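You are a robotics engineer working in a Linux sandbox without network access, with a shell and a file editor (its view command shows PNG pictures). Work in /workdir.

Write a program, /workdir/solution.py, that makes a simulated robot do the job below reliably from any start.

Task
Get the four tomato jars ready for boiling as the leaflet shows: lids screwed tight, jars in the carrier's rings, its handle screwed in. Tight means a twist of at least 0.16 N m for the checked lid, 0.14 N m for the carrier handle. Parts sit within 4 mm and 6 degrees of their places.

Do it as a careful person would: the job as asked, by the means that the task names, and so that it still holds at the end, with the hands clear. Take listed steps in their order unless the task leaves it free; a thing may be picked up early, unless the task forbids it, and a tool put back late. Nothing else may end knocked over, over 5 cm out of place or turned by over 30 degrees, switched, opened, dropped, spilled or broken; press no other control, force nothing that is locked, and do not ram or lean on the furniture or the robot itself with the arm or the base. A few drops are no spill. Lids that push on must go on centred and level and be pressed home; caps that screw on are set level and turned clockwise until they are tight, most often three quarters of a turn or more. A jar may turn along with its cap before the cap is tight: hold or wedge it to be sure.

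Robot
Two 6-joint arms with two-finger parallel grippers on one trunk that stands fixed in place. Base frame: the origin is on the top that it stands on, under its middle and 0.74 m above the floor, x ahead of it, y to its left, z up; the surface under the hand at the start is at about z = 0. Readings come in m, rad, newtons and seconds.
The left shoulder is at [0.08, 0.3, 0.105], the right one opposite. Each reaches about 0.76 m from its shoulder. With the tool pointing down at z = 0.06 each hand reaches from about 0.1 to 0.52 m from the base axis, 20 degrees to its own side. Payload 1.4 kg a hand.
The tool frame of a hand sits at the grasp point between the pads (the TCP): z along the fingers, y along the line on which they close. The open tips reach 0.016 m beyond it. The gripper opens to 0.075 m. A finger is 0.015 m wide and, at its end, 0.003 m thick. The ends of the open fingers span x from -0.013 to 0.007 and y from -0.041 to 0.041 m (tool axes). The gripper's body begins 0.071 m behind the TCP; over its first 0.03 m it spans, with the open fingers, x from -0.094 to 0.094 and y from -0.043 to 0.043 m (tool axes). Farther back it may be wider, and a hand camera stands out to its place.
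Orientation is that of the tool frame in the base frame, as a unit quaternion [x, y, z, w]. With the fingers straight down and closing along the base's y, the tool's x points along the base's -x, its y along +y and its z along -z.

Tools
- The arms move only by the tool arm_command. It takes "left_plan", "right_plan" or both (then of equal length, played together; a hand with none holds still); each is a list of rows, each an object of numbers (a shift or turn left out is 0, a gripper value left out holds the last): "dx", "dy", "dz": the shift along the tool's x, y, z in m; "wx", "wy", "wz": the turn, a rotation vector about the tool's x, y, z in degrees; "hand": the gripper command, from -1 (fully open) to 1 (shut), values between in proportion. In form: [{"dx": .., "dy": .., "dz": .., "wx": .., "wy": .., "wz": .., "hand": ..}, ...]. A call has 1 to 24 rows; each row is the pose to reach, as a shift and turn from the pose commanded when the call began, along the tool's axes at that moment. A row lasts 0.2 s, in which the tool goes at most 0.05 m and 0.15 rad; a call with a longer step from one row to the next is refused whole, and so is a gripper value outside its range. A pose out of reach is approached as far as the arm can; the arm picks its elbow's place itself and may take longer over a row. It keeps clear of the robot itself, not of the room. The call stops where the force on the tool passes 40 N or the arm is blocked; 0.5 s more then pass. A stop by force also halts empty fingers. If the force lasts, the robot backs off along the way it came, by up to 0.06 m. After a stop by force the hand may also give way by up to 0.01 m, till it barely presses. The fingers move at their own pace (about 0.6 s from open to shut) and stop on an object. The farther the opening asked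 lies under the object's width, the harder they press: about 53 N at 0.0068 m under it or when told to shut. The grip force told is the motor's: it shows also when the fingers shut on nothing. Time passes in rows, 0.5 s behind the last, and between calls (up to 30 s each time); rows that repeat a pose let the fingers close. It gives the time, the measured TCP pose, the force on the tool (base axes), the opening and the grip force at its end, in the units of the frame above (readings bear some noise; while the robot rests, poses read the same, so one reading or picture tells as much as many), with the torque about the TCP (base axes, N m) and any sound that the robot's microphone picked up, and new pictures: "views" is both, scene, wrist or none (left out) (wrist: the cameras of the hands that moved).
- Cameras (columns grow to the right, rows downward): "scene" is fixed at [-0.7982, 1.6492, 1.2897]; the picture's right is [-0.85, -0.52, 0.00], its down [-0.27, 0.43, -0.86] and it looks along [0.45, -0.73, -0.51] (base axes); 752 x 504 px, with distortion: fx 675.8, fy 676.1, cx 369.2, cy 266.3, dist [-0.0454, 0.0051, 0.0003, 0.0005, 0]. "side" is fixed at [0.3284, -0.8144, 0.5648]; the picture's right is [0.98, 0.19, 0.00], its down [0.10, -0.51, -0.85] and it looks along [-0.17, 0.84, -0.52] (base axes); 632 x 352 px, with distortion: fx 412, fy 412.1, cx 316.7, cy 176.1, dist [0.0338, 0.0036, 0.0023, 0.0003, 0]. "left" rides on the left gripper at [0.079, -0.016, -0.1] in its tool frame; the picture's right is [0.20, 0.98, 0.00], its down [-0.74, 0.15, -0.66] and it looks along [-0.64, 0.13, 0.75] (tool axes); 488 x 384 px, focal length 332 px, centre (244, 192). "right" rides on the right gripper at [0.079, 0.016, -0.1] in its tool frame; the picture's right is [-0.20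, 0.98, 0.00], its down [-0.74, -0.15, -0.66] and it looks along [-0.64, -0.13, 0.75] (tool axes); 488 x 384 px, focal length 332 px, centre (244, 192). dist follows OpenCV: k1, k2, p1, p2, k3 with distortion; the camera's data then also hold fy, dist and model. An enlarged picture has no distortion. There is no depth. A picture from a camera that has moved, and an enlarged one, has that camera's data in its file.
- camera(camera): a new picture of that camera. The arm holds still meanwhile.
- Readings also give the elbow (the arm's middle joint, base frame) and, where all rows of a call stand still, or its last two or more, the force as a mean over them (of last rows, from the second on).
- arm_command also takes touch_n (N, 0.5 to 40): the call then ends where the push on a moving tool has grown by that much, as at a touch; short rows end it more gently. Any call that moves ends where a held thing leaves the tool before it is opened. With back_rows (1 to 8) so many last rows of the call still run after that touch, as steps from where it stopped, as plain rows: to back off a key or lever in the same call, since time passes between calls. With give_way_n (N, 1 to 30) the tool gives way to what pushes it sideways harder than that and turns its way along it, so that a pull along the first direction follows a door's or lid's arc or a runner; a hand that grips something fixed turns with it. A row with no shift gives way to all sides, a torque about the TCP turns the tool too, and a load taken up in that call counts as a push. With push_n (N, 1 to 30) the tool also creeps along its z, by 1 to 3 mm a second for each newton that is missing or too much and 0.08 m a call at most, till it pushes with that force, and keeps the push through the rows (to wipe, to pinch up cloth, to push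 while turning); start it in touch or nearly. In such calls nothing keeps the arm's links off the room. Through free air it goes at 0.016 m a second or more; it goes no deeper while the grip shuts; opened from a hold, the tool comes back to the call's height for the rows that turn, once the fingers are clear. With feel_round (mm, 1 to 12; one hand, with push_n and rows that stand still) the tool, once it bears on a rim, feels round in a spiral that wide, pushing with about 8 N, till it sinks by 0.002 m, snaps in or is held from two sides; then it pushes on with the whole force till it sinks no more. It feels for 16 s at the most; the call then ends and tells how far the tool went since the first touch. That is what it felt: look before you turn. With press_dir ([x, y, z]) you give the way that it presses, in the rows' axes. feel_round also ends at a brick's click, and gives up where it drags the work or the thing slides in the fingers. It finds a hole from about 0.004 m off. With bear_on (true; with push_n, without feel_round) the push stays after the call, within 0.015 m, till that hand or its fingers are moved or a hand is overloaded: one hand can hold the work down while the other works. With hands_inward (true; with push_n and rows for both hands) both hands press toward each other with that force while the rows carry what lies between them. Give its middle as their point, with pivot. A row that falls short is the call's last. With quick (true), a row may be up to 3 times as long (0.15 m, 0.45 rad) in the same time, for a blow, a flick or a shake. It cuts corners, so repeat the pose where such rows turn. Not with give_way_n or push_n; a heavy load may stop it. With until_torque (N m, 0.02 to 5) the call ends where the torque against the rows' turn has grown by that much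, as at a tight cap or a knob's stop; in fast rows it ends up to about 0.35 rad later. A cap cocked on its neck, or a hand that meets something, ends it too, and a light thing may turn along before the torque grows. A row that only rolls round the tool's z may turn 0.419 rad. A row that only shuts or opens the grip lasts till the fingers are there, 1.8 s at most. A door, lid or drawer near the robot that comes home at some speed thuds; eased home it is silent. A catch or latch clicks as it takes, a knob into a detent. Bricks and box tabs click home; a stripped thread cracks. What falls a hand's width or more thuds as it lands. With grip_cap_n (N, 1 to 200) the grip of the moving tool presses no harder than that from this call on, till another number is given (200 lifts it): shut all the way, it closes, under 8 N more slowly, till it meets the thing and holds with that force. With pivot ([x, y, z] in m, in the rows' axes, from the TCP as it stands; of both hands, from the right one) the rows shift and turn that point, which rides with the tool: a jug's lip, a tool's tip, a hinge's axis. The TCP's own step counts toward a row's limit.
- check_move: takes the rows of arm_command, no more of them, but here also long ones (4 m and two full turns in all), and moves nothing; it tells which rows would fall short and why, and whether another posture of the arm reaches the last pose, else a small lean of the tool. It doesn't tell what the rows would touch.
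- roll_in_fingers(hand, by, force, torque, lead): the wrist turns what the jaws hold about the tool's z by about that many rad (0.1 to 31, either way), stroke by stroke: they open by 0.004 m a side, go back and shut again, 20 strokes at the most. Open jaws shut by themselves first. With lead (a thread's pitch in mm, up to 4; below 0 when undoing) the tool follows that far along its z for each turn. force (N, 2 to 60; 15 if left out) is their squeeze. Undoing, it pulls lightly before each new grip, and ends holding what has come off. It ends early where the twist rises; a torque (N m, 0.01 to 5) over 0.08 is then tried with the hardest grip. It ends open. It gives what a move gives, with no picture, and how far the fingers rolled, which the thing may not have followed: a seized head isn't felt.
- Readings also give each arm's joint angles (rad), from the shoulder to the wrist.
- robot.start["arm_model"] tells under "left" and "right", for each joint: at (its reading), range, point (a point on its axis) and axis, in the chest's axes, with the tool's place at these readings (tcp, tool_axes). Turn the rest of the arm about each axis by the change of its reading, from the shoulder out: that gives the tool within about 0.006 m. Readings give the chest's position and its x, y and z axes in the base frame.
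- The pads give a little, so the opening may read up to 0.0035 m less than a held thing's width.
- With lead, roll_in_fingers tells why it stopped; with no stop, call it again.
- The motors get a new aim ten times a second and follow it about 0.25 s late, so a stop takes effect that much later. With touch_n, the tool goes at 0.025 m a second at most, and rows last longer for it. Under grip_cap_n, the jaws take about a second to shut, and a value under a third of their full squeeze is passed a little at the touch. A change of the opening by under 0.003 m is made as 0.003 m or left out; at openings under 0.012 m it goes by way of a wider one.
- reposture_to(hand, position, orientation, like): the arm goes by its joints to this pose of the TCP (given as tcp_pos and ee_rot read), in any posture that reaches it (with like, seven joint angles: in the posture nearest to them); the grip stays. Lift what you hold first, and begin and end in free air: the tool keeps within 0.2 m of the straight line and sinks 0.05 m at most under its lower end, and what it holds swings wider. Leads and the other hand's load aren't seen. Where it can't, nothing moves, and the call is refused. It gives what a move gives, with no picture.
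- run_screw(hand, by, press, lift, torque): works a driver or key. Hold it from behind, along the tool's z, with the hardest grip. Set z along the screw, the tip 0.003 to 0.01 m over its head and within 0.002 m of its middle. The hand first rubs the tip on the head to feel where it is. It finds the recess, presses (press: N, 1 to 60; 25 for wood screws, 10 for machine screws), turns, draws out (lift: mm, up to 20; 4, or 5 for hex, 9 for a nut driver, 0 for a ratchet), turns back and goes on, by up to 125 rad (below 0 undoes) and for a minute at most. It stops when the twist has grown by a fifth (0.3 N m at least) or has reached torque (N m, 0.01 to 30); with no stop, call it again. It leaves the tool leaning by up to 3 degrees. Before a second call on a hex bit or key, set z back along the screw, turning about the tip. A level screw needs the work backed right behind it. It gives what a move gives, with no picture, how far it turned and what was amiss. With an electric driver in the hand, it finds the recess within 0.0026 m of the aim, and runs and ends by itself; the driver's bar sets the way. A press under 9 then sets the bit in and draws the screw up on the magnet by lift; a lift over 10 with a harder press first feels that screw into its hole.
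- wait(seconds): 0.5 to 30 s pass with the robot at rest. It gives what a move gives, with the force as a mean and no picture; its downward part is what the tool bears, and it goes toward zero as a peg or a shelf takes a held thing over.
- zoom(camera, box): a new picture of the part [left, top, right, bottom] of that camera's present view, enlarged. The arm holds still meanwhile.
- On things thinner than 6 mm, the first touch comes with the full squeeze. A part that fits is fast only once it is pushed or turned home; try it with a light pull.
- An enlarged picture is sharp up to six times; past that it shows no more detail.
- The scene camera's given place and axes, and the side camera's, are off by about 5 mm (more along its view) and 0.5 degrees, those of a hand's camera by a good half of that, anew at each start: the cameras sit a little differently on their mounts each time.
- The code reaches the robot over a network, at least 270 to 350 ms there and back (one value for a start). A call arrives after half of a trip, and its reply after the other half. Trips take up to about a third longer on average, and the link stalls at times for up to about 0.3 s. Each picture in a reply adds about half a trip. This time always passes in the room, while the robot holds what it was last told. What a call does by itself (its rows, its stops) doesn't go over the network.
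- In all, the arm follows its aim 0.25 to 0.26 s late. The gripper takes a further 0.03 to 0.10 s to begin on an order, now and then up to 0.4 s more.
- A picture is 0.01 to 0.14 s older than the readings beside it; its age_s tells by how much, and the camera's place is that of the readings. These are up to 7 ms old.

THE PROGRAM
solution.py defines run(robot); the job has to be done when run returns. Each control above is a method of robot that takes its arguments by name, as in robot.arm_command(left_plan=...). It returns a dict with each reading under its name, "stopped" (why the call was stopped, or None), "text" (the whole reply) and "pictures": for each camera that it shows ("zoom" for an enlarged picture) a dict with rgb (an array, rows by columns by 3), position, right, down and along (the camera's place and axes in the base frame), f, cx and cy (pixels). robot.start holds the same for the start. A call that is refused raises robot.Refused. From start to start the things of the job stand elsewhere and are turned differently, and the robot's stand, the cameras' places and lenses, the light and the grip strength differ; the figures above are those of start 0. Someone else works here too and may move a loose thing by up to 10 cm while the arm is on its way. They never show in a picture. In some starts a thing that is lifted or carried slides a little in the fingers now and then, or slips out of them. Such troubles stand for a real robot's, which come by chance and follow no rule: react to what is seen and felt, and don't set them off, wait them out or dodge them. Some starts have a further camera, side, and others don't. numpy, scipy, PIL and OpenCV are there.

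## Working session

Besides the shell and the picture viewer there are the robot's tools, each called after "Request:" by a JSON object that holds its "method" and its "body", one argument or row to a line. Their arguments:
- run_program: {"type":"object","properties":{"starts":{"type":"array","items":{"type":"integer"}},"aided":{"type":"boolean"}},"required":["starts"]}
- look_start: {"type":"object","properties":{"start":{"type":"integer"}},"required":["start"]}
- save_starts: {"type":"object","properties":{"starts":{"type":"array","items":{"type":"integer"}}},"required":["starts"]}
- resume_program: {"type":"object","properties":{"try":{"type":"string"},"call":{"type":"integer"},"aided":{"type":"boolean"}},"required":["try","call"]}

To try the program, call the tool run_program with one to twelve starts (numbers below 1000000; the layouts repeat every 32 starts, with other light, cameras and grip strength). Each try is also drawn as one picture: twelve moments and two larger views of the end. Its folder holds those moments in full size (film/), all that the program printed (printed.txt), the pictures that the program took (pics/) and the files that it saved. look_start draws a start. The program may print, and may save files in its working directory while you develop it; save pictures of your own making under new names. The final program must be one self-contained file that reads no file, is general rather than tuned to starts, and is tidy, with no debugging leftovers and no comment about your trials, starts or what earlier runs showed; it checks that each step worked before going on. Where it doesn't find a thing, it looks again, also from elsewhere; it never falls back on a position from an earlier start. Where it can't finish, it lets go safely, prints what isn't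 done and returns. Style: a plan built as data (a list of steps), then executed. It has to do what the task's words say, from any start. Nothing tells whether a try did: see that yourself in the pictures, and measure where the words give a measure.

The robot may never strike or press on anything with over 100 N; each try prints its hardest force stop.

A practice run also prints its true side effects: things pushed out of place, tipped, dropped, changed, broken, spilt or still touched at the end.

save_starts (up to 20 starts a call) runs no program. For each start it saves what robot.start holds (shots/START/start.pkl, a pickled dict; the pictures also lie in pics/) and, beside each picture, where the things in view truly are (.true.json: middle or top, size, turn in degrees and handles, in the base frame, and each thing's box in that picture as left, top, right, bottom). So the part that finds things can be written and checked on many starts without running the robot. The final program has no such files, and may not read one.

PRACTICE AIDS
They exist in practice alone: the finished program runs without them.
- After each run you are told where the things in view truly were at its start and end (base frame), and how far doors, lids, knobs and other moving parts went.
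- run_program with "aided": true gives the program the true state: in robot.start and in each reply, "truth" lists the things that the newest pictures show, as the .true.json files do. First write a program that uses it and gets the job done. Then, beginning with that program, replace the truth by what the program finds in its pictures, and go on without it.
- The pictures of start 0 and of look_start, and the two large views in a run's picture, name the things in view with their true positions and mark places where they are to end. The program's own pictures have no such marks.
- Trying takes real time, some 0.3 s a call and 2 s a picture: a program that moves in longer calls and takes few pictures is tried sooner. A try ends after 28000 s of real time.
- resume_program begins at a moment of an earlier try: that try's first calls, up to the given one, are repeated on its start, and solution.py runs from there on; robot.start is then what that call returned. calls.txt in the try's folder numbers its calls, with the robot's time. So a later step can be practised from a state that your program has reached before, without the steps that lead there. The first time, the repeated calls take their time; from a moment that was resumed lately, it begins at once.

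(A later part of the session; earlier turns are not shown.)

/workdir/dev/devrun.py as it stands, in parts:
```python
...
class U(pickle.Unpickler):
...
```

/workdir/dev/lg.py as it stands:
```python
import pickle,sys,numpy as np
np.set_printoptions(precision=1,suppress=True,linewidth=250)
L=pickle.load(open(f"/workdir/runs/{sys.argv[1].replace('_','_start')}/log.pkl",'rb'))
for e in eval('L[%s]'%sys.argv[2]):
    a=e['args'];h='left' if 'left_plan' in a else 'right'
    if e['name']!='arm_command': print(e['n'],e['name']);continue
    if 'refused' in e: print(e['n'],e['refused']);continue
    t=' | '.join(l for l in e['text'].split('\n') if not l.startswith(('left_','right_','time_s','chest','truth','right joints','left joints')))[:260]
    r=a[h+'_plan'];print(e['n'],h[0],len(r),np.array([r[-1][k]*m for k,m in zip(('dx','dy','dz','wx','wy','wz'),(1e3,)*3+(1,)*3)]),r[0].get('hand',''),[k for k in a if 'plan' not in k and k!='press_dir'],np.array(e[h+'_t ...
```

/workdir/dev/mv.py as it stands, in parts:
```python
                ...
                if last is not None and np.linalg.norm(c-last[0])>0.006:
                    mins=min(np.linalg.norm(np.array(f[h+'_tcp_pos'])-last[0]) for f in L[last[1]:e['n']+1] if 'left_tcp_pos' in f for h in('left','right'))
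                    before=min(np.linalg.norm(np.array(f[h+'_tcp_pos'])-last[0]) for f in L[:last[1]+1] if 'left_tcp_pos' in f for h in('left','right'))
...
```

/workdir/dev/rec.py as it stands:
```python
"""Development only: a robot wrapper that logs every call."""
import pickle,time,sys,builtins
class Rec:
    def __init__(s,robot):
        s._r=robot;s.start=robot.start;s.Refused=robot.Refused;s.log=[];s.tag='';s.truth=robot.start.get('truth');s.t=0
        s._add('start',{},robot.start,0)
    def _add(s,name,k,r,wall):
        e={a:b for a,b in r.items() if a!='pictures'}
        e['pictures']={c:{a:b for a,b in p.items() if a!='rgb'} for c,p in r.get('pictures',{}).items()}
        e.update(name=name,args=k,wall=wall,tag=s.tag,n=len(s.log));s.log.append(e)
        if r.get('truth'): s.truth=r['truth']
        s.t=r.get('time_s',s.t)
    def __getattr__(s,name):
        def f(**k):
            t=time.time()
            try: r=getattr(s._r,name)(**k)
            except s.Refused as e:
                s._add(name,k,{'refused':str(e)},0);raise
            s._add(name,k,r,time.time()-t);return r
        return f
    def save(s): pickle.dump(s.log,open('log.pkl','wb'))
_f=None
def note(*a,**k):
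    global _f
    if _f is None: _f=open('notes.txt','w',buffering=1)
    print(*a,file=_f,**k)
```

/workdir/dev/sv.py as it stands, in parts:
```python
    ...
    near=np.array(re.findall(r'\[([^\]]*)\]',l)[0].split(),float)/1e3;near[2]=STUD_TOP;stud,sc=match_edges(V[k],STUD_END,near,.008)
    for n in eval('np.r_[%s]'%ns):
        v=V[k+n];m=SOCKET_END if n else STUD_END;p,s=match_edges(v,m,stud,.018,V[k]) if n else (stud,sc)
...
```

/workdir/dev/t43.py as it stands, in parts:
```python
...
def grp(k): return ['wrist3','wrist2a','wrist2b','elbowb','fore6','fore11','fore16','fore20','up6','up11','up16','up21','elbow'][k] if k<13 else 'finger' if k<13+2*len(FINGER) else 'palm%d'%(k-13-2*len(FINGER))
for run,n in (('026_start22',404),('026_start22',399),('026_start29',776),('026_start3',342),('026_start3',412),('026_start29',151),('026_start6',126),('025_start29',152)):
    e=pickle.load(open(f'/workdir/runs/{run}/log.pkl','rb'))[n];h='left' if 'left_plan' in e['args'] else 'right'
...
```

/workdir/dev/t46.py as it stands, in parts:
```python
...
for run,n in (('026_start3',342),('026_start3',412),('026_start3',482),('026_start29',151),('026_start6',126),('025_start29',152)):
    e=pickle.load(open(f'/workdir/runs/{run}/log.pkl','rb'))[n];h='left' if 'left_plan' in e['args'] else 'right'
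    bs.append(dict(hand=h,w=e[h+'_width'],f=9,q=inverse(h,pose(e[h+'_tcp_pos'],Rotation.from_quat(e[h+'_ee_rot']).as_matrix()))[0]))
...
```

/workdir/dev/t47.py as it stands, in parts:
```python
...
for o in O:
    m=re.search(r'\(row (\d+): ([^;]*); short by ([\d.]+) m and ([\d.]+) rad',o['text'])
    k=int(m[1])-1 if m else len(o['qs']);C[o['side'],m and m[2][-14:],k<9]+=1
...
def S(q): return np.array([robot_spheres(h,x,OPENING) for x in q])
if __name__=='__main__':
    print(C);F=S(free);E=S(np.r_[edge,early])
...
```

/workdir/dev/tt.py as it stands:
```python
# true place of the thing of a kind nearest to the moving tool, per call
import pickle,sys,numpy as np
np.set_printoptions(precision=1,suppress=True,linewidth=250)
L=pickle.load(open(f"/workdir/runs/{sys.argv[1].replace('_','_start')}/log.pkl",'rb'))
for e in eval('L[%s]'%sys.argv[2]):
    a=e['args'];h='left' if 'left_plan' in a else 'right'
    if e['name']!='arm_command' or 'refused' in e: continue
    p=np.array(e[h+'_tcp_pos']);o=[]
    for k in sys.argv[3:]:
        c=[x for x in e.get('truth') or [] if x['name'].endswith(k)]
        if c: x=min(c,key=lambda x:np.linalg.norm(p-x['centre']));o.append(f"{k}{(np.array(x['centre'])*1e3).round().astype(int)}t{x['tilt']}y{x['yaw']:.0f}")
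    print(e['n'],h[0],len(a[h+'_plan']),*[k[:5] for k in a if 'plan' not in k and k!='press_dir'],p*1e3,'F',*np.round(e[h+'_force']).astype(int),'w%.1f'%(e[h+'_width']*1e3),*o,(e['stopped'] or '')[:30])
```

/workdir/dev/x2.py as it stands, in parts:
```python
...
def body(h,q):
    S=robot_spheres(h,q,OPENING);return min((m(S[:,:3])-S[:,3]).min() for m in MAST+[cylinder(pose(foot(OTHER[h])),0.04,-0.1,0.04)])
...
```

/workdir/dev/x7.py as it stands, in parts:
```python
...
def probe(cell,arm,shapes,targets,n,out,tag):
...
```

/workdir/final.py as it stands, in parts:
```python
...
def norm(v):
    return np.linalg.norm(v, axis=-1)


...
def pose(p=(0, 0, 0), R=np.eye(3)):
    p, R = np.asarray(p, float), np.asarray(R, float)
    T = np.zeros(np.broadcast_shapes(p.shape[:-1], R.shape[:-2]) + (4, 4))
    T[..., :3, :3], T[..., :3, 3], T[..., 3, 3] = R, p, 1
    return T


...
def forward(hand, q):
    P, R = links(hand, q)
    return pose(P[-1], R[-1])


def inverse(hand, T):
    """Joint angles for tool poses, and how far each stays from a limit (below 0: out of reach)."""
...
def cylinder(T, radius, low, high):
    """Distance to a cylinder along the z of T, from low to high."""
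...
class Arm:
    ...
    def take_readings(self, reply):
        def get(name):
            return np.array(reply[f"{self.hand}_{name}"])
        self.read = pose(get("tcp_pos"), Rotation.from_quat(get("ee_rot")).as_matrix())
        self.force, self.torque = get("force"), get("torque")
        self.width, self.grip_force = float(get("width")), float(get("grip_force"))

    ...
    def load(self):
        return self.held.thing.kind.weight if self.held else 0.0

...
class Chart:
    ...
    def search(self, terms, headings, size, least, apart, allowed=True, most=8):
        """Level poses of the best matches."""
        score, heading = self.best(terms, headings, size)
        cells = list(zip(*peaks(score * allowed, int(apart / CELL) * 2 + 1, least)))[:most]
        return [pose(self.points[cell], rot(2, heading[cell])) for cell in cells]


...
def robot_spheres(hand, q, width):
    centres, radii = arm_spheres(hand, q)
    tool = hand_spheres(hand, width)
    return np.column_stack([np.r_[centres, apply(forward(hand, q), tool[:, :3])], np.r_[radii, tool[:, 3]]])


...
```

```bash
cd /workdir && grep -v "stroke\|closed\|inspect\|found lid\|found handle\| ring \| under\|last look.*True" runs/026_start29/notes.txt | cut -c1-150 | awk '$1<1990 && $1>200' | sed 's/ err\[[^]]*\]//' | head -150
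```

```text
 202.3 c96 v43 found jar[146 347  26] t91 h-0 tt90 ty89 0.33
 202.3 c96 v43 STEP stand jar 1 in its ring
 252.4 c104 v46 plan jar[338 380  52] t0 h-157 tt0 ty-171 0.05 left 0 None
 269.2 c111 v47 at grip l[337.6 383.5  65.9] F[-1.7 -1.  -1. ] M-0.04 w72.0 g0 off[ 0.3  0.2 -0.3] 0.2deg
 275.9 c115 v48 in hand jar[281  55 139] t1 h24 tt0 ty122 True [-1.6  0.   0.8  0.  -0.6  0. ]
 281.5 c119 v49 hover l[283.4  57.6  92. ] F[ 0.1  1.1 -3.6] M0.02 w54.8 g45 off[-0.2  0.1 -0.4] 0.4deg
 285.4 c121 v49 down l[283.8  58.9  63.1] F[-0.3 -2.2 19. ] M0.05 w54.8 g45 off[ 0.2  1.4 -0.3] 0.7deg True
 295.7 c127 v51 confirm jar[280  59  52] t0 h116 tt0 ty122 True True [-1.9  1.8  2.2]
 295.7 c127 v51 STEP stand jar 2 in its ring
 340.4 c135 v55 mouth jar[361 215  30] t94 h-92 tt90 ty178 0.11 0.73
 340.4 c135 v55 plan jar[361 215  30] t94 h-92 tt90 ty178 3.01 right 12 [ 120 -103   41] [   0    0 1000]
 373.5 c144 v56 at grip r[362.5 204.6  23.9] F[ 6.6  6.9 -0.5] M0.02 w72.0 g0 off[0.4 0.7 0.1] 0.3deg
 386.2 c149 v57 in hand jar[ 119 -104  154] t2 h30 tt8 ty-23 False [0. 0. 0. 0. 0. 0.]
 397.7 c154 v58 in hand jar[151 -57 177] t89 h-41 tt79 ty-124 True [4.6 0.  2.7 0.  0.2 0. ]
 405.9 c159 v58 hover r[150.  -57.6  37.1] F[ 2.5  1.  -3.2] M0.02 w55.0 g48 off[-0.5  0.1  0. ] 0.1deg
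 412.1 c163 v58 down r[147.4 -55.6  22.4] F[ 2.4 -4.3 14.6] M0.01 w54.8 g46 off[-3.1  2.1  1.3] 1.6deg True
 505.1 c214 v80 carrier [-1.3  1.   0. ]
 505.1 c214 v80 found jar[445 550  24] t92 h87 tt90 ty-3 0.6
 505.1 c214 v80 found jar[138 -50  31] t90 h137 tt90 ty-132 0.57
 529.6 c224 v85 found jar[145 342  32] t90 h-1 tt90 ty89 0.14
 529.6 c224 v85 STEP stand jar 2 in its ring
 584.3 c234 v89 plan jar[144 345  31] t87 h1 tt90 ty89 1.12 left 14 None
 598.8 c240 v90 at grip l[141.4 345.1  32.5] F[ 0.4  1.7 -0.4] M-0.01 w71.7 g0 off[ 0.1 -0.3  0.5] 0.1deg
 605.5 c244 v91 in hand jar[371 228 150] t88 h80 tt86 ty131 True [ 4.3  0.   1.4  0.  -0.5  0. ]
 614.3 c250 v91 hover l[369.3 218.6  49.5] F[-0.8 -0.1 -6.3] M0.02 w55.4 g50 off[-0.1  0.2  0.4] 0.1deg
 620.9 c254 v91 down l[368.4 212.3  29.5] F[2.5 6.4 9.9] M-0.03 w55.2 g49 off[-1.  -6.1 -3.6] 2.1deg True
 633.1 c262 v94 mouth jar[363 213  29] t92 h-99 tt90 ty171 0.43 0.75
 633.1 c262 v94 plan jar[363 213  29] t92 h-99 tt90 ty171 4.67 left 16 [395 347  38] [-174 -985    0]
 665.4 c270 v95 at grip l[364.3 216.7  27.6] F[-0.2  0.1 -1.5] M-0.04 w72.0 g0 off[ 0.7 -0.3 -0. ] 0.4deg
 671.5 c274 v96 in hand jar[393 345 158] t90 h-100 tt87 ty159 False [0. 0. 0. 0. 0. 0.]
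 680.2 c280 v96 hover l[396.1 350.2  54.9] F[-1.1  0.1 -3.9] M-0.02 w55.0 g48 off[0.6 0.2 0.7] 0.3deg
 686.9 c284 v96 down l[394.5 349.6  33.8] F[-3.8 -3.1 20.7] M-0.02 w55.0 g47 off[-1.1 -0.3 -4.4] 0.2deg True
 694.9 c290 v98 plan jar[403 344  38] t84 h-100 tt90 ty170 2.46 left 6 [320 222  41] [   0    0 1000]
 716.7 c297 v99 at grip l[400.9 331.7  41.3] F[-1.7 -0.1 -0.8] M0.00 w72.0 g0 off[ 1.4 -0.8 -0.1] 0.5deg
 725.4 c301 v100 in hand jar[316 223 157] t2 h-35 tt5 ty179 False [-0.  0. -0.  0. -0.  0.]
 734.0 c307 v100 hover l[317.8 221.9  70. ] F[-2.8  0.  -4.7] M0.05 w55.4 g48 off[ 0.6 -0.1  0.4] 0.4deg
 737.6 c309 v100 down l[324.5 220.9  51.9] F[-8.4 -0.6 11.6] M0.11 w55.4 g48 off[ 7.3 -1.1 -1.8] 2.1deg True
 749.2 c315 v102 plan jar[330 219  43] t2 h171 tt0 ty179 0.02 left 0 None
 759.1 c320 v103 at grip l[327.  219.7  55.9] F[ 2.6 -0.9  0.6] M0.03 w72.0 g0 off[ 0.4 -0.  -0. ] 0.4deg
 768.7 c324 v104 in hand jar[199  54 150] t1 h-4 tt1 ty21 True [-0.1  0.   0.2  0.  -0.   0. ]
 776.3 c330 v105 hover l[203.8  54.2  93.6] F[ 1.3 -2.2 -1.5] M0.01 w55.0 g47 off[0.6 0.5 0.9] 0.2deg
 780.4 c332 v105 down l[204.   55.2  63.4] F[-1.3 -1.1 22.5] M0.07 w55.0 g47 off[ 0.7  1.5 -0.2] 0.8deg True
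 794.0 c340 v108 confirm jar[200  56  52] t0 h58 tt0 ty20 True True [-0.7  2.8  1.8]
 794.0 c340 v108 STEP stand jar 3 in its ring
 843.2 c350 v112 mouth jar[140 -51  30] t92 h-42 tt90 ty-132 0.29 0.69
 843.2 c350 v112 plan jar[140 -51  30] t92 h-42 tt90 ty-132 2.73 right 12 [370 172  41] [   0    0 1000]
 873.6 c358 v113 at grip r[146.8 -57.6  25.6] F[ 2.2  2.  -0.7] M-0.02 w71.8 g0 off[-0.1  0.2 -0.6] 0.3deg
 885.1 c363 v114 in hand jar[370 168 104] t2 h103 tt2 ty76 False [ 0.  0.  0.  0. -0.  0.]
 894.0 c370 v114 hover r[369.1 174.6  69.2] F[-7.8 -4.9 -2.5] M-0.01 w55.5 g50 off[0.3 0.5 2.1] 0.4deg
 898.0 c372 v114 down r[367.9 176.9  47.3] F[-7.4 -7.2  3. ] M-0.05 w55.5 g51 off[-0.8  2.7 -3.7] 2.2deg True
 916.0 c380 v116 plan jar[369 180  43] t2 h-63 tt0 ty76 0.05 left 0 None
 927.6 c386 v117 at grip l[368.5 175.9  56. ] F[ 5.  -1.7  0.3] M0.04 w72.0 g0 off[-0.9  0.2 -0.1] 0.3deg
 933.3 c390 v118 in hand jar[280 139 149] t1 h-107 tt1 ty38 True [-1.4  0.  -0.2  0.  -0.2  0. ]
 937.8 c393 v119 hover l[275.9 136.7  93.3] F[ 2.5 -1.6 -1. ] M-0.01 w55.0 g47 off[-0.4  0.1  0.2] 0.2deg
 941.8 c395 v119 down l[274.2 135.   63.5] F[ 3.   1.1 21.2] M-0.08 w55.0 g47 off[-2.2 -1.6 -0.5] 0.5deg True
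 950.8 c401 v121 confirm jar[277 137  51] t0 h148 tt0 ty36 True True [-1.1 -0.5  1.1]
 950.8 c401 v121 STEP stand jar 4 in its ring
 972.8 c410 v125 mouth jar[442 547  27] t90 h86 tt90 ty-3 0.1 0.82
 972.8 c410 v125 plan jar[442 547  27] t90 h86 tt90 ty-3 5.26 left 18 [270 422  38] [-500  866    0]
 997.6 c417 v126 at grip l[441.5 544.9  26. ] F[ 0.5  0.2 -2.1] M-0.01 w72.0 g0 off[0.7 0.1 0.2] 0.2deg
1004.1 c421 v127 in hand jar[270 422 147] t90 h120 tt90 ty29 False [0. 0. 0. 0. 0. 0.]
1011.6 c426 v127 hover l[270.8 420.1  53.9] F[ 3.6  0.6 -0.4] M0.05 w54.8 g45 off[-0.5  0.3  0.3] 0.2deg
1328.2 c636 v127 down l[266.7 428.9  30. ] F[ 0.  -2.5 23.1] M-0.06 w54.8 g45 off[-4.6  9.1 -7.6] 3.6deg True
1336.8 c642 v129 plan jar[267 436  36] t93 h117 tt90 ty29 3.53 left 11 [ 345 -103   51] [   0    0 1000]
1360.0 c649 v130 at grip l[264.1 438.9  40.1] F[ 0.6 -0.3  0.9] M0.03 w71.7 g0 off[0.3 0.8 0.1] 0.1deg
1371.7 c654 v131 in hand jar[ 346 -100  161] t1 h-121 tt0 ty-174 False [-0.  0.  0.  0.  0.  0.]
1380.1 c660 v131 hover l[ 345.2 -101.8   72.7] F[ 4.3 -2.6 -3.4] M0.04 w54.8 g47 off[-0.5 -0.1 -0.2] 0.2deg
1383.9 c662 v131 down l[ 344.2 -102.6   52.1] F[3.1 1.9 8. ] M0.08 w54.8 g47 off[-1.6 -0.9 -4.7] 1.4deg True
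1408.8 c672 v134 plan jar[ 341 -106   53] t1 h67 tt0 ty-174 0.94 right 3 None
1424.3 c679 v135 at grip r[ 339.7 -107.1   65.4] F[ 0.2 -0.6 -0.2] M0.04 w72.5 g0 off[-0.   0.6 -0.4] 0.2deg
1431.6 c683 v136 in hand jar[198 131 109] t1 h29 tt0 ty-107 False [0. 0. 0. 0. 0. 0.]
1439.9 c690 v137 hover r[196.  131.8  90.7] F[ 3.6  7.5 -1.2] M0.03 w55.0 g50 off[-2.1 -0.9 -1.6] 0.3deg
1443.9 c692 v137 down r[197.6 130.8  62.6] F[ 2.3  3.8 12.5] M0.00 w55.0 g50 off[-0.5 -1.9 -0.7] 0.3deg True
1455.1 c698 v139 confirm jar[195 133  52] t0 h-108 tt0 ty-107 True True [-1.5 -1.4  2.1]
1455.1 c698 v139 STEP set lid 1 on its jar
1464.1 c702 v141 again jar[281  57  52] t0 h-153 tt0 ty122
1470.5 c706 v143 plan lid[249 -73  16] t1 h-10 tt0 ty-90 0.85 left 0 None
1491.9 c715 v144 at grip l[252.  -73.7  26.4] F[ 1.8 -3.5  0.7] M0.00 w69.8 g0 off[-0.2 -0.5 -0.6] 0.2deg
1497.4 c719 v145 in hand lid[279  58 135] t2 h147 tt0 ty-82 True [-0.9  0.  -0.8  0.   0.5  0. ]
1497.4 c719 v145 base jar[281  57  50] t0 h0 tt0 ty122 False
1505.9 c726 v145 hover l[281.9  56.6 116.1] F[ 0.   1.  -1.8] M-0.04 w52.4 g45 off[-0.6 -0.8 -0.3] 0.2deg
1509.4 c728 v145 down l[282.3  58.4 100.2] F[-0.2 -2.1 16.9] M0.04 w52.4 g45 off[-0.2  1.  -3.3] 0.6deg True
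1517.1 c734 v147 confirm lid[279  58  88] t1 h-128 tt0 ty-82 True True [-1.4  1.  -3.2]
1517.1 c734 v147 STEP screw lid 1 down
1523.2 c738 v149 again lid[280  57  88] t1 h-85 tt0 ty-82
1534.1 c743 v149 at grip l[278.   56.6 100.6] F[0.8 0.2 1.6] M0.02 w66.0 g0 off[ 0.6 -0.1  0.4] 0.1deg
1576.7 c761 v149 STEP tighten lid 1
1582.3 c765 v151 again lid[282  54  85] t1 h-62 tt0 ty-8
1582.3 c765 v151 turning 1.1 567
1603.6 c772 v151 at grip r[290.4  48.7  65.3] F[-4.4 -2.  -0.4] M0.00 w65.0 g0 off[0.4 1.7 1.1] 0.3deg
1604.9 c773 v151 pinched jar[282  54  50] t0 h0 tt0 ty90 [-0.4]
1618.0 c780 v151 at grip l[287.1  32.3 183.7] F[0.3 0.4 3.7] M-0.05 w66.0 g0 off[  4.6 -22.7  83.2] 13.7deg
1618.0 c780 v151 TROUBLE tighten lid 1 the fingers met something on their way to the lid
1717.8 c832 v173 carrier [-2.6  2.4  3. ]
1731.8 c836 v175 STEP tighten lid 1
1743.5 c841 v177 again lid[284  56  84] t2 h115 tt0 ty-8
1743.5 c841 v177 turning 2.18 574
1766.0 c846 v177 at grip r[287.8  45.7  75.5] F[-4.1 -1.8  0.9] M-0.04 w65.0 g0 off[-0.3  0.5 -0.3] 0.3deg
1767.2 c847 v177 pinched jar[284  56  50] t0 h0 tt0 ty90 [-0.7]
1778.8 c854 v177 at grip l[283.5  54.6 100.3] F[-1.8  7.  20.7] M0.34 w65.7 g0 off[ 0.1  0.2 -0.2] 0.3deg
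1818.1 c875 v179 again lid[284  55  85] t1 h72 tt0 ty-24
1818.1 c875 v179 STEP set lid 2 on its jar
1831.5 c880 v181 again jar[199  55  52] t0 h-174 tt0 ty20
1838.6 c884 v183 plan lid[ 299 -178   16] t1 h14 tt0 ty18 0.95 right 0 None
1842.3 c886 v184 last look lid[ 299 -178   16] t1 h14 tt20 ty-97 False
1852.9 c892 v187 TROUBLE set lid 2 on its jar the lid is no longer where it was
1943.3 c942 v209 carrier [-2.6  2.4  3. ]
1955.7 c946 v211 STEP set lid 2 on its jar
1964.1 c950 v213 again jar[200  55  51] t0 h-146 tt0 ty20
1971.8 c954 v215 plan lid[353 -98  16] t1 h-117 tt0 ty23 0.96 right 0 None
1985.9 c961 v216 at grip r[ 352.3 -100.2   27.2] F[ 0.3 -1.4 -0.3] M-0.04 w70.1 g0 off[ 1.2  0.1 -0.5] 0.4deg
```

```bash
cd /workdir/dev; python3 lg.py 026_29 426:436 | cut -c1-330; python3 tt.py 026_29 630:638 jar; python3 lg.py 026_29 149:153 | cut -c1-330;  python3 lg.py 026_29 774:777 | cut -c1-330; python3 tt.py 026_29 848:856 lid; grep -n "TROUBLE" ../runs/026_start8/notes.txt
```

```text
426 l 1 [ 0.6 -0.2  0.2 -0.1  0.1  0. ]  [] [273.2 428.1  57. ] [3.6, 0.6, -0.4] 0.05 0.0548 
427 l 7 [10.4  2.2 32.2 -0.  -0.   0. ]  ['touch_n'] [273.6 427.9  40. ] [-3.4, -1.1, 0.2] 0.0 0.0548 stopped in row 6 (left hand): the force on the tool changed by as much as was asked; the commanded pose now lies on the row's line, as far along as the tool got
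428 l 3 [ 2.6  0.7  8.2 -0.3  0.  -0. ]  [] [272.  428.3  36.1] [-1.0, -2.5, 23.9] 0.01 0.0548 
429 l 3 [ 2.6  0.7  8.2 -0.3  0.  -0. ]  ['touch_n'] [272.4 428.2  38.9] [-0.6, -0.4, 18.2] -0.02 0.0548 stopped in row 3 (left hand): the force on the tool changed by as much as was asked; the commanded pose now lies on the row's line, as far along as the tool got
430 l 3 [ 2.9  0.3  7.6 -0.3  0.1  0. ]  [] [269.4 427.4  34.2] [-1.1, -4.2, 30.3] 0.12 0.0548 
431 l 3 [ 2.9  0.2  7.6 -0.3  0.1  0. ]  ['touch_n'] [272.2 428.7  38.6] [0.5, -3.1, 18.8] 0.04 0.0548 stops so far: 1, the hardest at 50 N | stopped in row 3 (left hand): the force on the tool passed its limit at 50 N (the readings are from after the stop); the commanded pose is now the measured one
432 l 3 [ 3.1  0.4  7.3 -0.5  0.3  0.1]  [] [269.3 427.3  33.7] [-1.9, -5.0, 34.7] 0.08 0.0548 stops so far: 1, the hardest at 50 N
433 l 3 [ 3.1  0.3  7.3 -0.5  0.3  0.1]  ['touch_n'] [272.  428.8  38.4] [0.1, -1.2, 19.7] 0.01 0.0548 stops so far: 2, the hardest at 50 N | stopped in row 3 (left hand): the force on the tool passed its limit at 50 N (the readings are from after the stop); the commanded pose is now the measured one
434 l 3 [ 3.2  0.3  7.2 -0.4  0.3  0. ]  [] [269.4 427.4  34.2] [1.0, -2.0, 30.6] -0.01 0.0548 stops so far: 2, the hardest at 50 N
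435 l 3 [ 3.2  0.2  7.2 -0.4  0.3  0. ]  ['touch_n'] [272.  429.   38.6] [-0.3, -1.3, 17.9] 0.01 0.0548 stops so far: 3, the hardest at 50 N | stopped in row 3 (left hand): the force on the tool passed its limit at 50 N (the readings are from after the stop); the commanded pose is now the measured one
630 l 3 [266.9 436.   31.5] F 3 -4 26 w54.8 jar[267 431  38]t90y29 
631 l 3 touch [269.3 438.1  35.9] F -1 -2 17 w54.8 jar[267 431  38]t90y29 stopped in row 3 (left hand): 
632 l 3 [266.7 436.3  31.5] F 2 -4 26 w54.8 jar[267 431  38]t90y29 
633 l 3 touch [268.9 438.2  35.9] F 0 -2 18 w54.8 jar[267 432  38]t90y29 stopped in row 3 (left hand): 
634 l 3 [267.2 436.1  31.8] F -1 -2 25 w54.8 jar[267 432  38]t90y29 
635 l 3 touch [267.3 437.1  32.9] F 0 1 7 w54.8 jar[267 432  38]t90y29 stopped in row 3 (left hand): 
636 l 3 [268.6 437.1  32.9] F 0 -2 23 w54.8 jar[267 432  38]t90y29 
637 l 1 [267.6 433.4  28.5] F -4 -2 6 w71.6 jar[268 432  38]t90y29 
149 camera
150 r 1 [ 0.4 -1.5  0.3  0.2  2.1  0. ]  [] [115.9 -95.9 170.4] [-0.4, 1.4, -3.4] 0.06 0.055 
151 r 9 [-75.2   0.8  62.6  -0.    0.   -0. ]  [] [115.1 -95.9  93.5] [-1.1, -1.0, 3.7] -0.15 0.055 right hand out of reach, approached as far as the arm can: row 8 (row 8: the arm would meet the robot's body; short by 0.009 m and 0.0 rad)
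152 r 6 [ 60.7   0.3 -52.5   0.    0.    0. ]  [] [117.2 -97.2 170.8] [3.7, -0.8, -6.1] 0.03 0.055 
774 l 24 [ 189.3 -327.4  -78.1   48.4  -28.   159.4] -0.7600000000000002 [] [309.1  79.  239.7] [-0.5, -0.4, 2.4] 0.05 0.066 stops so far: 80, the hardest at 53 N
775 l 6 [-48.8 -62.3  92.6  21.5   0.5   9.6] -0.7600000000000002 [] [278.7  28.9 186.6] [-3.3, 5.3, -1.0] -0.04 0.066 left hand out of reach, approached as far as the arm can: row 4 (row 4: the arm would meet the other arm; short by 0.01 m and 0.035 rad) | stops so far: 80, the hardest at 53 N
776 l 2 [  2.7 -34.6  53.3  12.8   0.2  -4.9]  [] [278.7  28.9 186.6] [-3.3, 4.3, -0.6] -0.03 0.066 left hand out of reach, approached as far as the arm can: row 1 (row 1: the arm would meet the other arm; short by 0.033 m and 0.122 rad) | stops so far: 80, the hardest at 53 N
848 l 14 [282.8  49.9 133.9] F -2 2 -1 w66.0 lid[283  56  87]t0y-8 
849 l 1 [282.4  52.1 132.2] F 4 -2 1 w66.0 lid[283  56  87]t0y-8 
850 l 5 touch [281.9  49.5 113.2] F -2 3 2 w66.0 lid[283  56  87]t0y-8 stopped in row 5 (left hand): 
851 l 2 [281.7  49.3 112.4] F 0 2 11 w65.8 lid[283  56  87]t0y-8 
852 l 1 [281.7  49.  111.2] F -3 6 19 w65.7 lid[283  56  87]t0y-8 
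853 l 1 [281.9  49.1 109.7] F -2 8 20 w65.7 lid[283  56  87]t0y-8 
854 l 1 [281.9  49.1 108. ] F -2 7 21 w65.7 lid[283  56  87]t0y-8 
855 l 1 [281.5  48.8 108.1] F 0 7 20 w52.0 lid[283  55  87]t0y-8 
98: 594.0 c289 v88 TROUBLE tighten lid 1 the fingers met something on their way to the jar
```

```bash
cd /workdir/dev; python3 lg.py 026_8 283:290 | cut -c1-160; sed -n 96,97p ../runs/026_start8/notes.txt;  python3 lg.py 026_3 611:616 | cut -c1-160; python3 - <<'E'
import pickle,numpy as np,re,glob
L=pickle.load(open('/workdir/runs/026_start29/log.pkl','rb'))
last=None
for e in L[965:1042]:
    T=e.get('truth') or [];p=np.array([.2,.055,.08])
    a,j=[min([x for x in T if x['name'].endswith(k)],key=lambda x:np.linalg.norm(p-x['centre'])) for k in('lid','jar')]
    s=(a['centre'][2],(a['yaw']-j['yaw'])%360,j['yaw'])
    if s!=last and s[0]<.1: print(e['n'],s,end='; ')
    last=s
print()
for key in('at grip','hover'):
    O=np.array([[float(x) for x in re.findall(r'-?\d+\.\d*',l.split('off[')[1].split(']')[0])] for f in glob.glob('/workdir/runs/026*/notes.txt') for l in open(f) if key in l])
    n=np.linalg.norm(O,axis=1);print(key,len(n),np.percentile(n,[50,75,90,95,98]),np.percentile(np.linalg.norm(O[:,:2],axis=1),[50,75,90,95,98]))
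E
```

```text
283 l 14 [-120.1  363.  -162.9  -12.8  -30.8   -1.8] -1.0 [] [158.8 431.7 275.8] [2.3, -1.0, 1.1] 0.08 0.0749 
284 r 20 [304.4 475.3  -3.8  -3.7  92.5  16.3] -0.7333333333333334 [] [385.6  59.4  97.6] [-5.3, -1.1, 1.3] -0.02 0.0651 
285 r 1 [-2.3 -0.6  2.2  0.3  0.4  0.1]  [] [385.6  59.6  95. ] [-5.9, -0.9, 0.3] -0.02 0.0651 
286 r 8 [ 0.6 -0.1 34.9 -0.1  0.1 -0. ]  ['touch_n'] [373.4  86.8  80.6] [0.6, 0.0, 1.6] 0.0 0.0651 
287 r 1 [-2.5  0.2  2.6 -0.5 -0.7  0.3]  [] [373.1  87.4  74. ] [0.3, -0.2, 0.1] 0.0 0.0651 
288 r 1 [ 2.8  0.2 -1.4  0.1  0.1 -0.4]  [] [373.1  87.9  74.9] [-1.0, -0.5, -0.4] -0.03 0.0651 
289 r 1 [ 1.8  0.  -1.3  0.3  0.  -0.1]  [] [374.8  88.8  80.9] [-4.0, -1.7, 0.2] -0.02 0.0651 
 570.3 c282 v88 turning 2.57 281
 594.0 c289 v88 at grip r[376.4  85.9  79.6] F[-4.  -1.7  0.2] M-0.02 w65.1 g0 off[1.6 1.  3.8] 0.3deg
611 r 24 [ 314.2  551.5  -65.2  -92.7   -7.5 -121.3] -0.7600000000000002 [] [380.9 149.  120.6] [-8.1, -7.5, -3.3] -0.07 0.0661 
612 r 5 [-0.3  0.5 24.5 -0.1 -0.2 -0.1]  ['touch_n'] [377.2 163.6 103.5] [0.7, -0.2, 1.9] 0.01 0.0661 
613 r 1 [-0.4 -0.8  1.1  0.1 -0.1  0.2]  [] [378.3 165.6 102.8] [-5.1, -6.6, -2.7] -0.02 0.0661 
614 r 1 [ 0.4  0.8 -0.6  0.1 -0.1  0.3]  [] [377.9 164.4  98.7] [6.3, 6.2, 2.5] 0.02 0.0661 
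615 r 1 [-3.   0.  -3.  -0.   0.  -0.1]  [] [377.9 165.5 107.4] [-6.4, -8.1, -2.4] 0.01 0.0661 
971 (0.091, 266.0, 19.0); 992 (0.089, 143.0, 19.0); 999 (0.087, 22.0, 18.0); 1005 (0.087, 12.0, -10.0); 1019 (0.087, 12.0, -9.0); 1026 (0.087, 5.0, -9.0); 1030 (0.087, 6.0, -9.0); 1032 (0.088, 5.0, -10.0); 1036 (0.087, 4.0, -9.0); 
at grip 186 [ 0.70710678  0.96824325  1.81244377  2.53004402 26.25904484] [0.57439031 0.80622577 1.20415946 1.71984918 2.06004452]
hover 93 [0.6164414  1.08166538 1.77364449 2.07776486 2.81382876] [0.50990195 0.80622577 1.         1.25604936 1.71891256]
```

```bash
cd /workdir/dev; cat > lt.py <<'E'
# lid turn relative to its jar after each stroke
import pickle,sys,glob,numpy as np
for d in sorted(glob.glob(f'/workdir/runs/{sys.argv[1]}_start*')):
    L=pickle.load(open(d+'/log.pkl','rb'));N=[l for l in open(d+'/notes.txt') if len(l.split())>3 and l.split()[1][0]=='c'];b=int(N[0].split()[1][1:]) if 'STEP' in N[0] else 0;o=[];step=''
    def rel(n,p):
        a,j=[min([x for x in L[n]['truth'] if x['name'].endswith(k)],key=lambda x:np.linalg.norm(p-x['centre'])) for k in('lid','jar')];return a['yaw']-j['yaw'],j['yaw'],np.array(a['centre'])
    for l in N:
        w=l.split();n=int(w[1][1:])-b
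        if w[3] in('STEP','MARK'):
            step=l
            if o and 'tighten lid' in l: o.append('||')
            elif o and 'screw lid' not in l: print(d.split('start')[-1],*o);o=[]
        if w[3]=='confirm' and w[4].startswith('lid') and 'True True' in l: r0,j0,p=rel(n,np.array(l.split('[')[1].split(']')[0].split(),float)/1e3)
        if w[3]=='stroke' and 'lid' in step:
            r,j,p=rel(n,p);k=[i for i,x in enumerate(w) if x[0]=='g' and x[1:].isdigit()][0]
            o.append('%d(%s%s j%d)'%((r0-r)%360,w[k+1],'' if w[k+2]=='None' else '!'+w[k-2][1:],(j0-j+180)%360-180));j0=j
E
python3 lt.py 026
```

```text
16 123(123 j0) 245(123 j0) 253(39 j29) || 270(19!-0.04 j2) 270(1!-0.13 j0)
16 124(123 j0) 248(123 j0) 252(38 j33) || 270(20!-0.17 j0) 271(1!-0.09 j0)
16 123(123 j1) 247(123 j0) 253(38 j32) || 270(18!-0.02 j0) 270(1!-0.05 j0)
16 125(123 j0) 248(123 j0) 251(38 j34) || 270(19!-0.01 j0) 269(0!0.00 j1)
19 122(123 j1) 245(123 j0) 252(39 j31) || 270(19!-0.08 j1) 271(2!0.03 j0)
22 121(123 j1) 243(122 j0) 265(39 j16) || 283(20!-0.06 j1) 283(1!-0.10 j0)
22 124(123 j0) 246(122 j1) 252(39 j32) || || 270(19!-0.07 j1) 270(1!-0.01 j0)
22 123(123 j0) 246(123 j0) 253(20!-0.02 j12) 254(2!0.01 j2) || 270(18!-0.14 j0) 270(4!0.02 j0)
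29 124(123 j0) 246(123 j1) 254(38 j31) || || 270(17!-0.10 j0) 270(0!-0.01 j0)
29 123(123 j0) 244(123 j1) 254(38 j28) || 261(7!-0.22 j-1) 261(2!-0.02 j1)
29 122(123 j1) 245(123 j1) 257(31!-0.05 j18) 257(7 j6) || 270(14!-0.02 j1) 270(1!-0.19 j0)
29 121(123 j1) 243(123 j0) 267(38 j14) || 284(19!-0.07 j1) 284(1!-0.08 j0)
3 121(123 j1) 244(124 j1) 254(37 j27) || 270(17!-0.07 j1) 269(1!-0.01 j1)
3 116(123 j7) 238(123 j1) 269(38 j8) || || 284(16!-0.16 j-1) 283(1!0.01 j1)
3 122(123 j2) 245(123 j0) 255(38 j28) || 269(16!-0.06 j0) 269(0!-0.09 j0)
5 124(123 j0) 246(123 j0) 268(38 j16) || 284(19!0.04 j1) 284(2!-0.13 j0)
5 116(123 j6) 239(123 j0) 254(38 j23) || 269(17!-0.09 j1) 269(1!-0.06 j0)
5 122(123 j0) 245(123 j0) 252(39 j32) || 269(18!-0.04 j0) 270(1!-0.11 j0)
5 123(123 j0) 246(123 j1) 255(38 j29) || 270(16!-0.12 j0) 270(1!-0.15 j0)
6 122(122 j1) 244(122 j0) 251(40 j33) || 269(19!-0.03 j1) 270(1!-0.04 j0)
6 117(123 j6) 240(123 j0) 266(39 j12) || 284(18!-0.04 j0) 284(0!-0.03 j0)
6 122(123 j1) 243(123 j1) 255(21!-0.05 j9) 256(5!0.01 j4) || 270(15!-0.10 j1) 270(0!-0.04 j0)
6 123(123 j0) 244(122 j1) 254(26!-0.02 j16) 254(12!-0.04 j10) || 270(16!-0.01 j1) 270(0!-0.04 j0)
8 124(123 j0) 246(123 j2) 256(37 j27) || || 271(16!-0.05 j0) 271(1!0.02 j1)
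8 123(123 j0) 246(122 j0) 255(39 j30) || 264(10!-0.04 j0) 268(3!-0.13 j0)
8 122(123 j0) 242(123 j0) 252(39 j28) || 270(18!0.02 j0) 270(0!0.01 j0)
8 117(123 j6) 240(123 j0) 267(39 j11) || 285(18!-0.06 j0) 285(1!0.04 j0)
```

```bash
cd /workdir/dev; sed -n '/STEP tighten lid 2/,/STEP set lid 3/p' ../runs/026_start29/notes.txt ../runs/026_start8/notes.txt | grep -v inspect | cut -c1-170; cat > t51.py <<'E'
from devrun import *
# clearances between the hands during two-hand calls, true and as read
def load(run,n):
    st=[]
    for f in glob.glob(f'/workdir/runs/{run}/state_*.pkl'): st.append((float(f.split('state_')[1][:-4]),f))
    L=pickle.load(open(f'/workdir/runs/{run}/log.pkl','rb'))
    f=max(s for s in st if s[0]<=L[n]['time_s'])[1];cell=U(open(f,'rb')).load()[0];return cell,L
names=['w3','w2a','w2b','el']+['fa']*4+['ua']*5+['tip' if z>-.02 else 'fin' for z in FINGER[:,1]]*2+['palm']*12+['mot']*3+['side','cam']+['br']*3
if __name__=='__main__':
  for a in sys.argv[1:]:
    run,ns=a.split(':');ns=eval('np.r_[%s]'%ns.replace('-',':'));cell,L=load(run.replace('_','_start'),ns[0])
    for n in ns:
        if 'left_tcp_pos' not in L[n]: continue
        for arm in cell.arms: arm.take_readings(L[n])
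        o=[]
        for f in (lambda a:a.q,lambda a:inverse(a.hand,a.read)[0]):
            A,B=[robot_spheres(a.hand,f(a),a.width) for a in cell.arms];D=norm(A[:,None,:3]-B[:,:3])-A[:,None,3]-B[:,3];i,j=np.unravel_index(D.argmin(),D.shape);o.append('%.1f %s-%s'%(D.min()*1e3,names[i],names[j]))
        for arm in cell.arms:
            A=robot_spheres(arm.hand,arm.q,arm.width);d=[(cylinder(pose(x['centre']),*(JAR if 'jar' in x['name'] else LID).body[0])(A[:,:3])-A[:,3]) for x in L[n]['truth'] if x['name'].endswith(('jar','lid')) and norm((arm.T[:3,3]-x['centre'])[:2])>.04]
            d=np.min(d,0);o.append('%s jars %.1f %s'%(arm.hand[0],d.min()*1e3,names[d.argmin()]))
        print(run,n,*o,sep=' | ')
E
python3 t51.py 026_29:775,776,851,854,1026,1032 026_22:399,400
```

```text
2080.6 c1007 v221 STEP tighten lid 2
2085.8 c1011 v223 again lid[201  54  86] t1 h-20 err[ 0.7 -0.3 -1.4] tt0 ty2
2085.8 c1011 v223 turning 12.13 344
2126.5 c1018 v223 at grip r[201.   31.4  49.1] F[ 0.1  0.5 -2.9] M-0.02 w65.0 g0 off[0.2 0.1 0.4] 0.3deg
2127.7 c1019 v223 closed r[201.   30.8  49.1] F[-0.9  0.4  2. ] M-0.03 w53.6 g51
2127.7 c1019 v223 pinched jar[201  54  50] t0 h0 err[ 0.7 -0.3  0. ] tt0 ty-9 [0.5]
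2127.7 c1019 v223 strokes left 52 22
2137.2 c1023 v223 at grip l[198.9  63.9  93.7] F[-2.5  1.7 -1.7] M-0.04 w66.0 g0 off[ 0.3 -0.2  0.2] 0.1deg
2138.4 c1024 v223 closed l[199.4  63.7  94. ] F[-2.2  1.7 -0.3] M-0.01 w52.2 g43
2142.9 c1026 v223 stroke l[201.8  60.9  92.9] F[0.5 9.  8.2] M-0.22 w52.2 g43 7 stopped in row 6 (left hand): the torque grew by the amount 
2148.1 c1030 v223 closed l[200.1  65.3  93.6] F[-1.6  1.9  1.3] M-0.04 w52.0 g52
2151.4 c1032 v223 stroke l[201.6  63.7  92.7] F[-2.6  9.1  6.5] M-0.02 w52.0 g52 2 stopped in row 3 (left hand): the torque grew by the amount 
2174.1 c1042 v225 again lid[204  51  85] t1 h61 err[ 0.9 -0.6 -1.8] tt0 ty-5
2174.1 c1042 v225 STEP set lid 3 on its jar
 924.0 c444 v126 STEP tighten lid 2
 929.4 c448 v128 again lid[364 177  85] t1 h79 err[ 1.   1.3 -1.5] tt0 ty-39
 929.4 c448 v128 turning 1.92 534
 942.1 c453 v128 at grip l[362.5 188.1  63.9] F[ 0.1 -0.2 -1.1] M0.03 w65.1 g0 off[-0.4 -0.1 -0.3] 0.2deg
 943.4 c454 v128 closed l[363.4 187.6  64.1] F[-1.4  0.3  0.8] M0.01 w54.2 g46
 943.4 c454 v128 pinched jar[364 177  50] t0 h0 err[1.  1.3 0. ] tt0 ty153 [-0.6]
 943.4 c454 v128 strokes right 45 34
 956.9 c461 v128 at grip r[366.2 168.2  93.3] F[-7.2 -6.8 -2.2] M0.03 w66.1 g0 off[-0.7  0.6 -1.5] 0.3deg
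 958.1 c462 v128 closed r[365.3 167.6  94. ] F[3.2 3.4 3.4] M0.00 w52.5 g47
 963.7 c464 v128 stroke r[362.8 168.2  92.9] F[-5.9 -7.1  0. ] M-0.04 w52.5 g47 10 stopped in row 7 (right hand): the torque grew by the amount
 968.5 c467 v128 closed r[366.5 168.   94.4] F[5.  5.9 3.8] M-0.01 w52.2 g54
 971.9 c469 v128 stroke r[364.1 169.4  94. ] F[-6.5 -6.6  0.4] M-0.13 w52.2 g55 3 stopped in row 3 (right hand): the torque grew by the amount
 996.7 c480 v130 again lid[364 177  84] t3 h-118 err[ 0.5  0.3 -2.8] tt0 ty-52
 996.7 c480 v130 STEP set lid 3 on its jarTraceback (most recent call last):
  File "/workdir/dev/t51.py", line 1, in <module>
    from devrun import *
  File "/workdir/dev/devrun.py", line 3, in <module>
    import g_cell,h_plan,i_skill,j_main
ModuleNotFoundError: No module named 'g_cell'
```

```bash
cd /workdir/dev; sed -i '1i import sys;sys.path[:0]=["/workdir/src"]' t51.py; python3 t51.py 026_29:775,776,850,851,854 026_29:1026,1032 026_22:399,400 026_8:464
```

```text
026_29 | 775 | 15.0 tip-cam | 15.5 tip-cam | l jars 75.7 tip | r jars 30.9 tip
026_29 | 776 | 15.0 tip-cam | 15.5 tip-cam | l jars 75.7 tip | r jars 30.9 tip
026_29 | 850 | 0.4 tip-tip | 0.5 tip-fin | l jars 18.1 tip | r jars 25.6 tip
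026_29 | 851 | -0.3 tip-tip | 0.3 tip-fin | l jars 17.9 tip | r jars 25.6 tip
026_29 | 854 | -2.9 tip-tip | -0.5 tip-tip | l jars 16.4 tip | r jars 25.5 tip
026_29 | 1026 | 2.6 tip-tip | -2.8 tip-fin | l jars 20.9 cam | r jars 20.5 tip
026_29 | 1032 | 2.9 tip-tip | -2.0 tip-fin | l jars 21.2 tip | r jars 20.0 tip
026_22 | 399 | 23.8 fin-cam | 13.2 fin-cam | l jars 30.1 tip | r jars 7.1 fin
026_22 | 400 | 22.4 fin-cam | 12.1 fin-cam | l jars 29.3 tip | r jars 7.1 fin
026_8 | 464 | 10.4 cam-fin | 12.9 cam-fin | l jars 20.2 tip | r jars 20.0 tip
```

```bash
cd /workdir/dev; ls ../runs/02[789]*/probe.pkl; cat > t52.py <<'E'
from t51 import *
import re,collections
np.set_printoptions(precision=0)
GR=['w3','w2a','w2b','el','fa','ua','tip','fin','palm','mot','side','cam','br'];gi=np.array([GR.index(n) for n in names])
def M(A,B):
    D=norm(A[:,None,:3]-B[:,:3])-A[:,None,3]-B[:,3];D=np.array([D[gi==g].min(0) for g in range(len(GR))]);return np.array([D[:,gi==g].min(1) for g in range(len(GR))]).T*1e3
def top(m,n=7): return ' '.join('%s-%s %.0f'%(GR[i],GR[j],m[i,j]) for i,j in list(zip(*np.unravel_index(np.argsort(m,None),m.shape)))[:n])
E,F=[],[]
for f in glob.glob('/workdir/runs/02[789]*/probe.pkl'):
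    for o in pickle.load(open(f,'rb')):
        if 'qo' not in o: continue
        m=re.search(r'\(row (\d+): ([^;]*); short by ([\d.]+) m and ([\d.]+) rad',o['text']);h=o['hand'];B=robot_spheres(OTHER[h],o['qor'],o['wo'])
        if not m and 'every' not in o['text']: continue
        k=int(m[1])-1 if m else len(o['qs'])
        F+=[x for x in (M(robot_spheres(h,q,o['w']),B) for q in o['qs'][max(k-6,0):k]) if x.min()<40]
        if m and 'other arm' in m[2] and k>9:
            a,b=o['qs'][k-1:k+1];E.append(M(robot_spheres(h,b+(a-b)*min(float(m[3])/norm((forward(h,a)-forward(h,b))[:3,3]),1),o['w']),B))
for run,n in(('026_start29',775),('026_start22',399),('026_start22',400)):
    cell,L=load(run,n)
    for arm in cell.arms: arm.take_readings(L[n])
    E.append(M(*[robot_spheres(a.hand,inverse(a.hand,a.read)[0],a.width) for a in cell.arms]));print(top(E[-1],12))
E,F=np.array(E),np.array(F);print(len(E),len(F))
for e in sorted(E,key=lambda e:-e.min())[:22]: print(top(e,5))
print(GR);print(np.minimum(F.min(0),F.min(0).T))
E
python3 t52.py
```

```text
../runs/027_start1/probe.pkl
../runs/027_start11/probe.pkl
../runs/028_start1/probe.pkl
tip-cam 16 fin-cam 20 tip-br 22 fin-br 40 w3-el 48 w3-fa 49 palm-cam 50 fin-el 55 tip-palm 55 fin-fa 60 palm-el 60 fin-ua 65
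fin-cam 13 palm-cam 22 tip-fin 32 tip-tip 33 fin-br 42 w3-fa 44 w3-el 45 tip-cam 53 w3-cam 54 mot-cam 55 palm-br 56 tip-palm 56
fin-cam 12 palm-cam 21 tip-fin 30 tip-tip 32 fin-br 41 w3-fa 43 w3-el 45 tip-cam 53 w3-cam 53 mot-cam 53 palm-br 55 tip-palm 55
207 4115
fin-ua 80 palm-ua 83 side-ua 86 w3-ua 100 tip-ua 102
fin-ua 80 palm-ua 84 side-ua 87 w3-ua 90 w3-el 97
w3-el 36 w3-ua 41 w3-fa 60 fin-ua 69 palm-ua 79
w3-el 36 w3-ua 38 palm-ua 61 side-ua 62 w3-fa 66
w3-ua 32 w3-el 34 w3-fa 68 fin-ua 77 mot-ua 83
fin-ua 27 palm-ua 36 w3-el 42 fin-el 50 w3-ua 50
fin-ua 26 w3-el 38 palm-ua 39 w3-ua 46 palm-el 55
w3-el 24 fin-ua 26 w3-ua 35 w3-fa 38 palm-ua 39
tip-cam 16 fin-cam 20 tip-br 22 fin-br 40 w3-el 48
fin-cam 13 palm-cam 22 tip-fin 32 tip-tip 33 fin-br 42
w3-el 13 w3-ua 21 fin-ua 25 w3-fa 28 palm-ua 38
w3-el 13 w3-ua 13 fin-ua 35 w3-fa 37 mot-ua 38
fin-cam 12 palm-cam 21 tip-fin 30 tip-tip 32 fin-br 41
fin-w3 9 tip-w3 14 tip-side 20 tip-palm 21 palm-w3 27
fin-w3 8 tip-palm 15 palm-w3 20 tip-fin 24 tip-w3 27
tip-w3 5 fin-w3 26 tip-palm 50 tip-side 53 tip-fin 59
cam-w3 5 tip-cam 10 fin-cam 16 tip-br 28 fin-br 32
fin-w3 5 palm-w3 13 side-w3 28 tip-fin 39 tip-palm 41
fin-w3 3 palm-w3 20 tip-w3 43 side-w3 44 tip-fin 49
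fin-ua 3 w3-ua 7 palm-ua 12 w2a-ua 22 w2a-el 28
fin-ua 2 w3-ua 11 tip-ua 15 palm-ua 16 w3-el 22
fin-tip 1 fin-fin 8 tip-tip 8 palm-fin 23 w3-cam 25
['w3', 'w2a', 'w2b', 'el', 'fa', 'ua', 'tip', 'fin', 'palm', 'mot', 'side', 'cam', 'br']
[[-10.  -3.  -5.  14.  -6.  -2. -13. -14. -10.  -3.  -1. -20. -10.]
 [ -3.  37.  11.  28.  33.  22.  13.  -3.   0.  20.   2.  -3.  16.]
 [ -5.  11.   2.  35.  30.  19.   7.  -5.   0.   7.   2.  -9.  18.]
 [ 14.  28.  35. 188.  68. 182. 120.  50.  52.  46.  59. 100.  83.]
 [ -6.  33.  30.  68.  68.  55.  25.   9.  16.  42.  24.  22.  57.]
 [ -2.  22.  19. 182.  55. 210.  15.   3.  12.  34.  35.  77.  65.]
 [-13.  13.   7. 120.  25.  15.  -7. -15. -20. -20. -18. -17. -10.]
 [-14.  -3.  -5.  50.   9.   3. -15. -22. -26. -27. -25. -29. -18.]
 [-10.   0.   0.  52.  16.  12. -20. -26. -31. -19. -28. -34. -23.]
 [ -3.  20.   7.  46.  42.  34. -20. -27. -19.  14.  -7. -44. -19.]
 [ -1.   2.   2.  59.  24.  35. -18. -25. -28.  -7. -14. -34. -22.]
 [-20.  -3.  -9. 100.  22.  77. -17. -29. -34. -44. -34. -24. -17.]
 [-10.  16.  18.  83.  57.  65. -10. -18. -23. -19. -22. -17.  -4.]]
```

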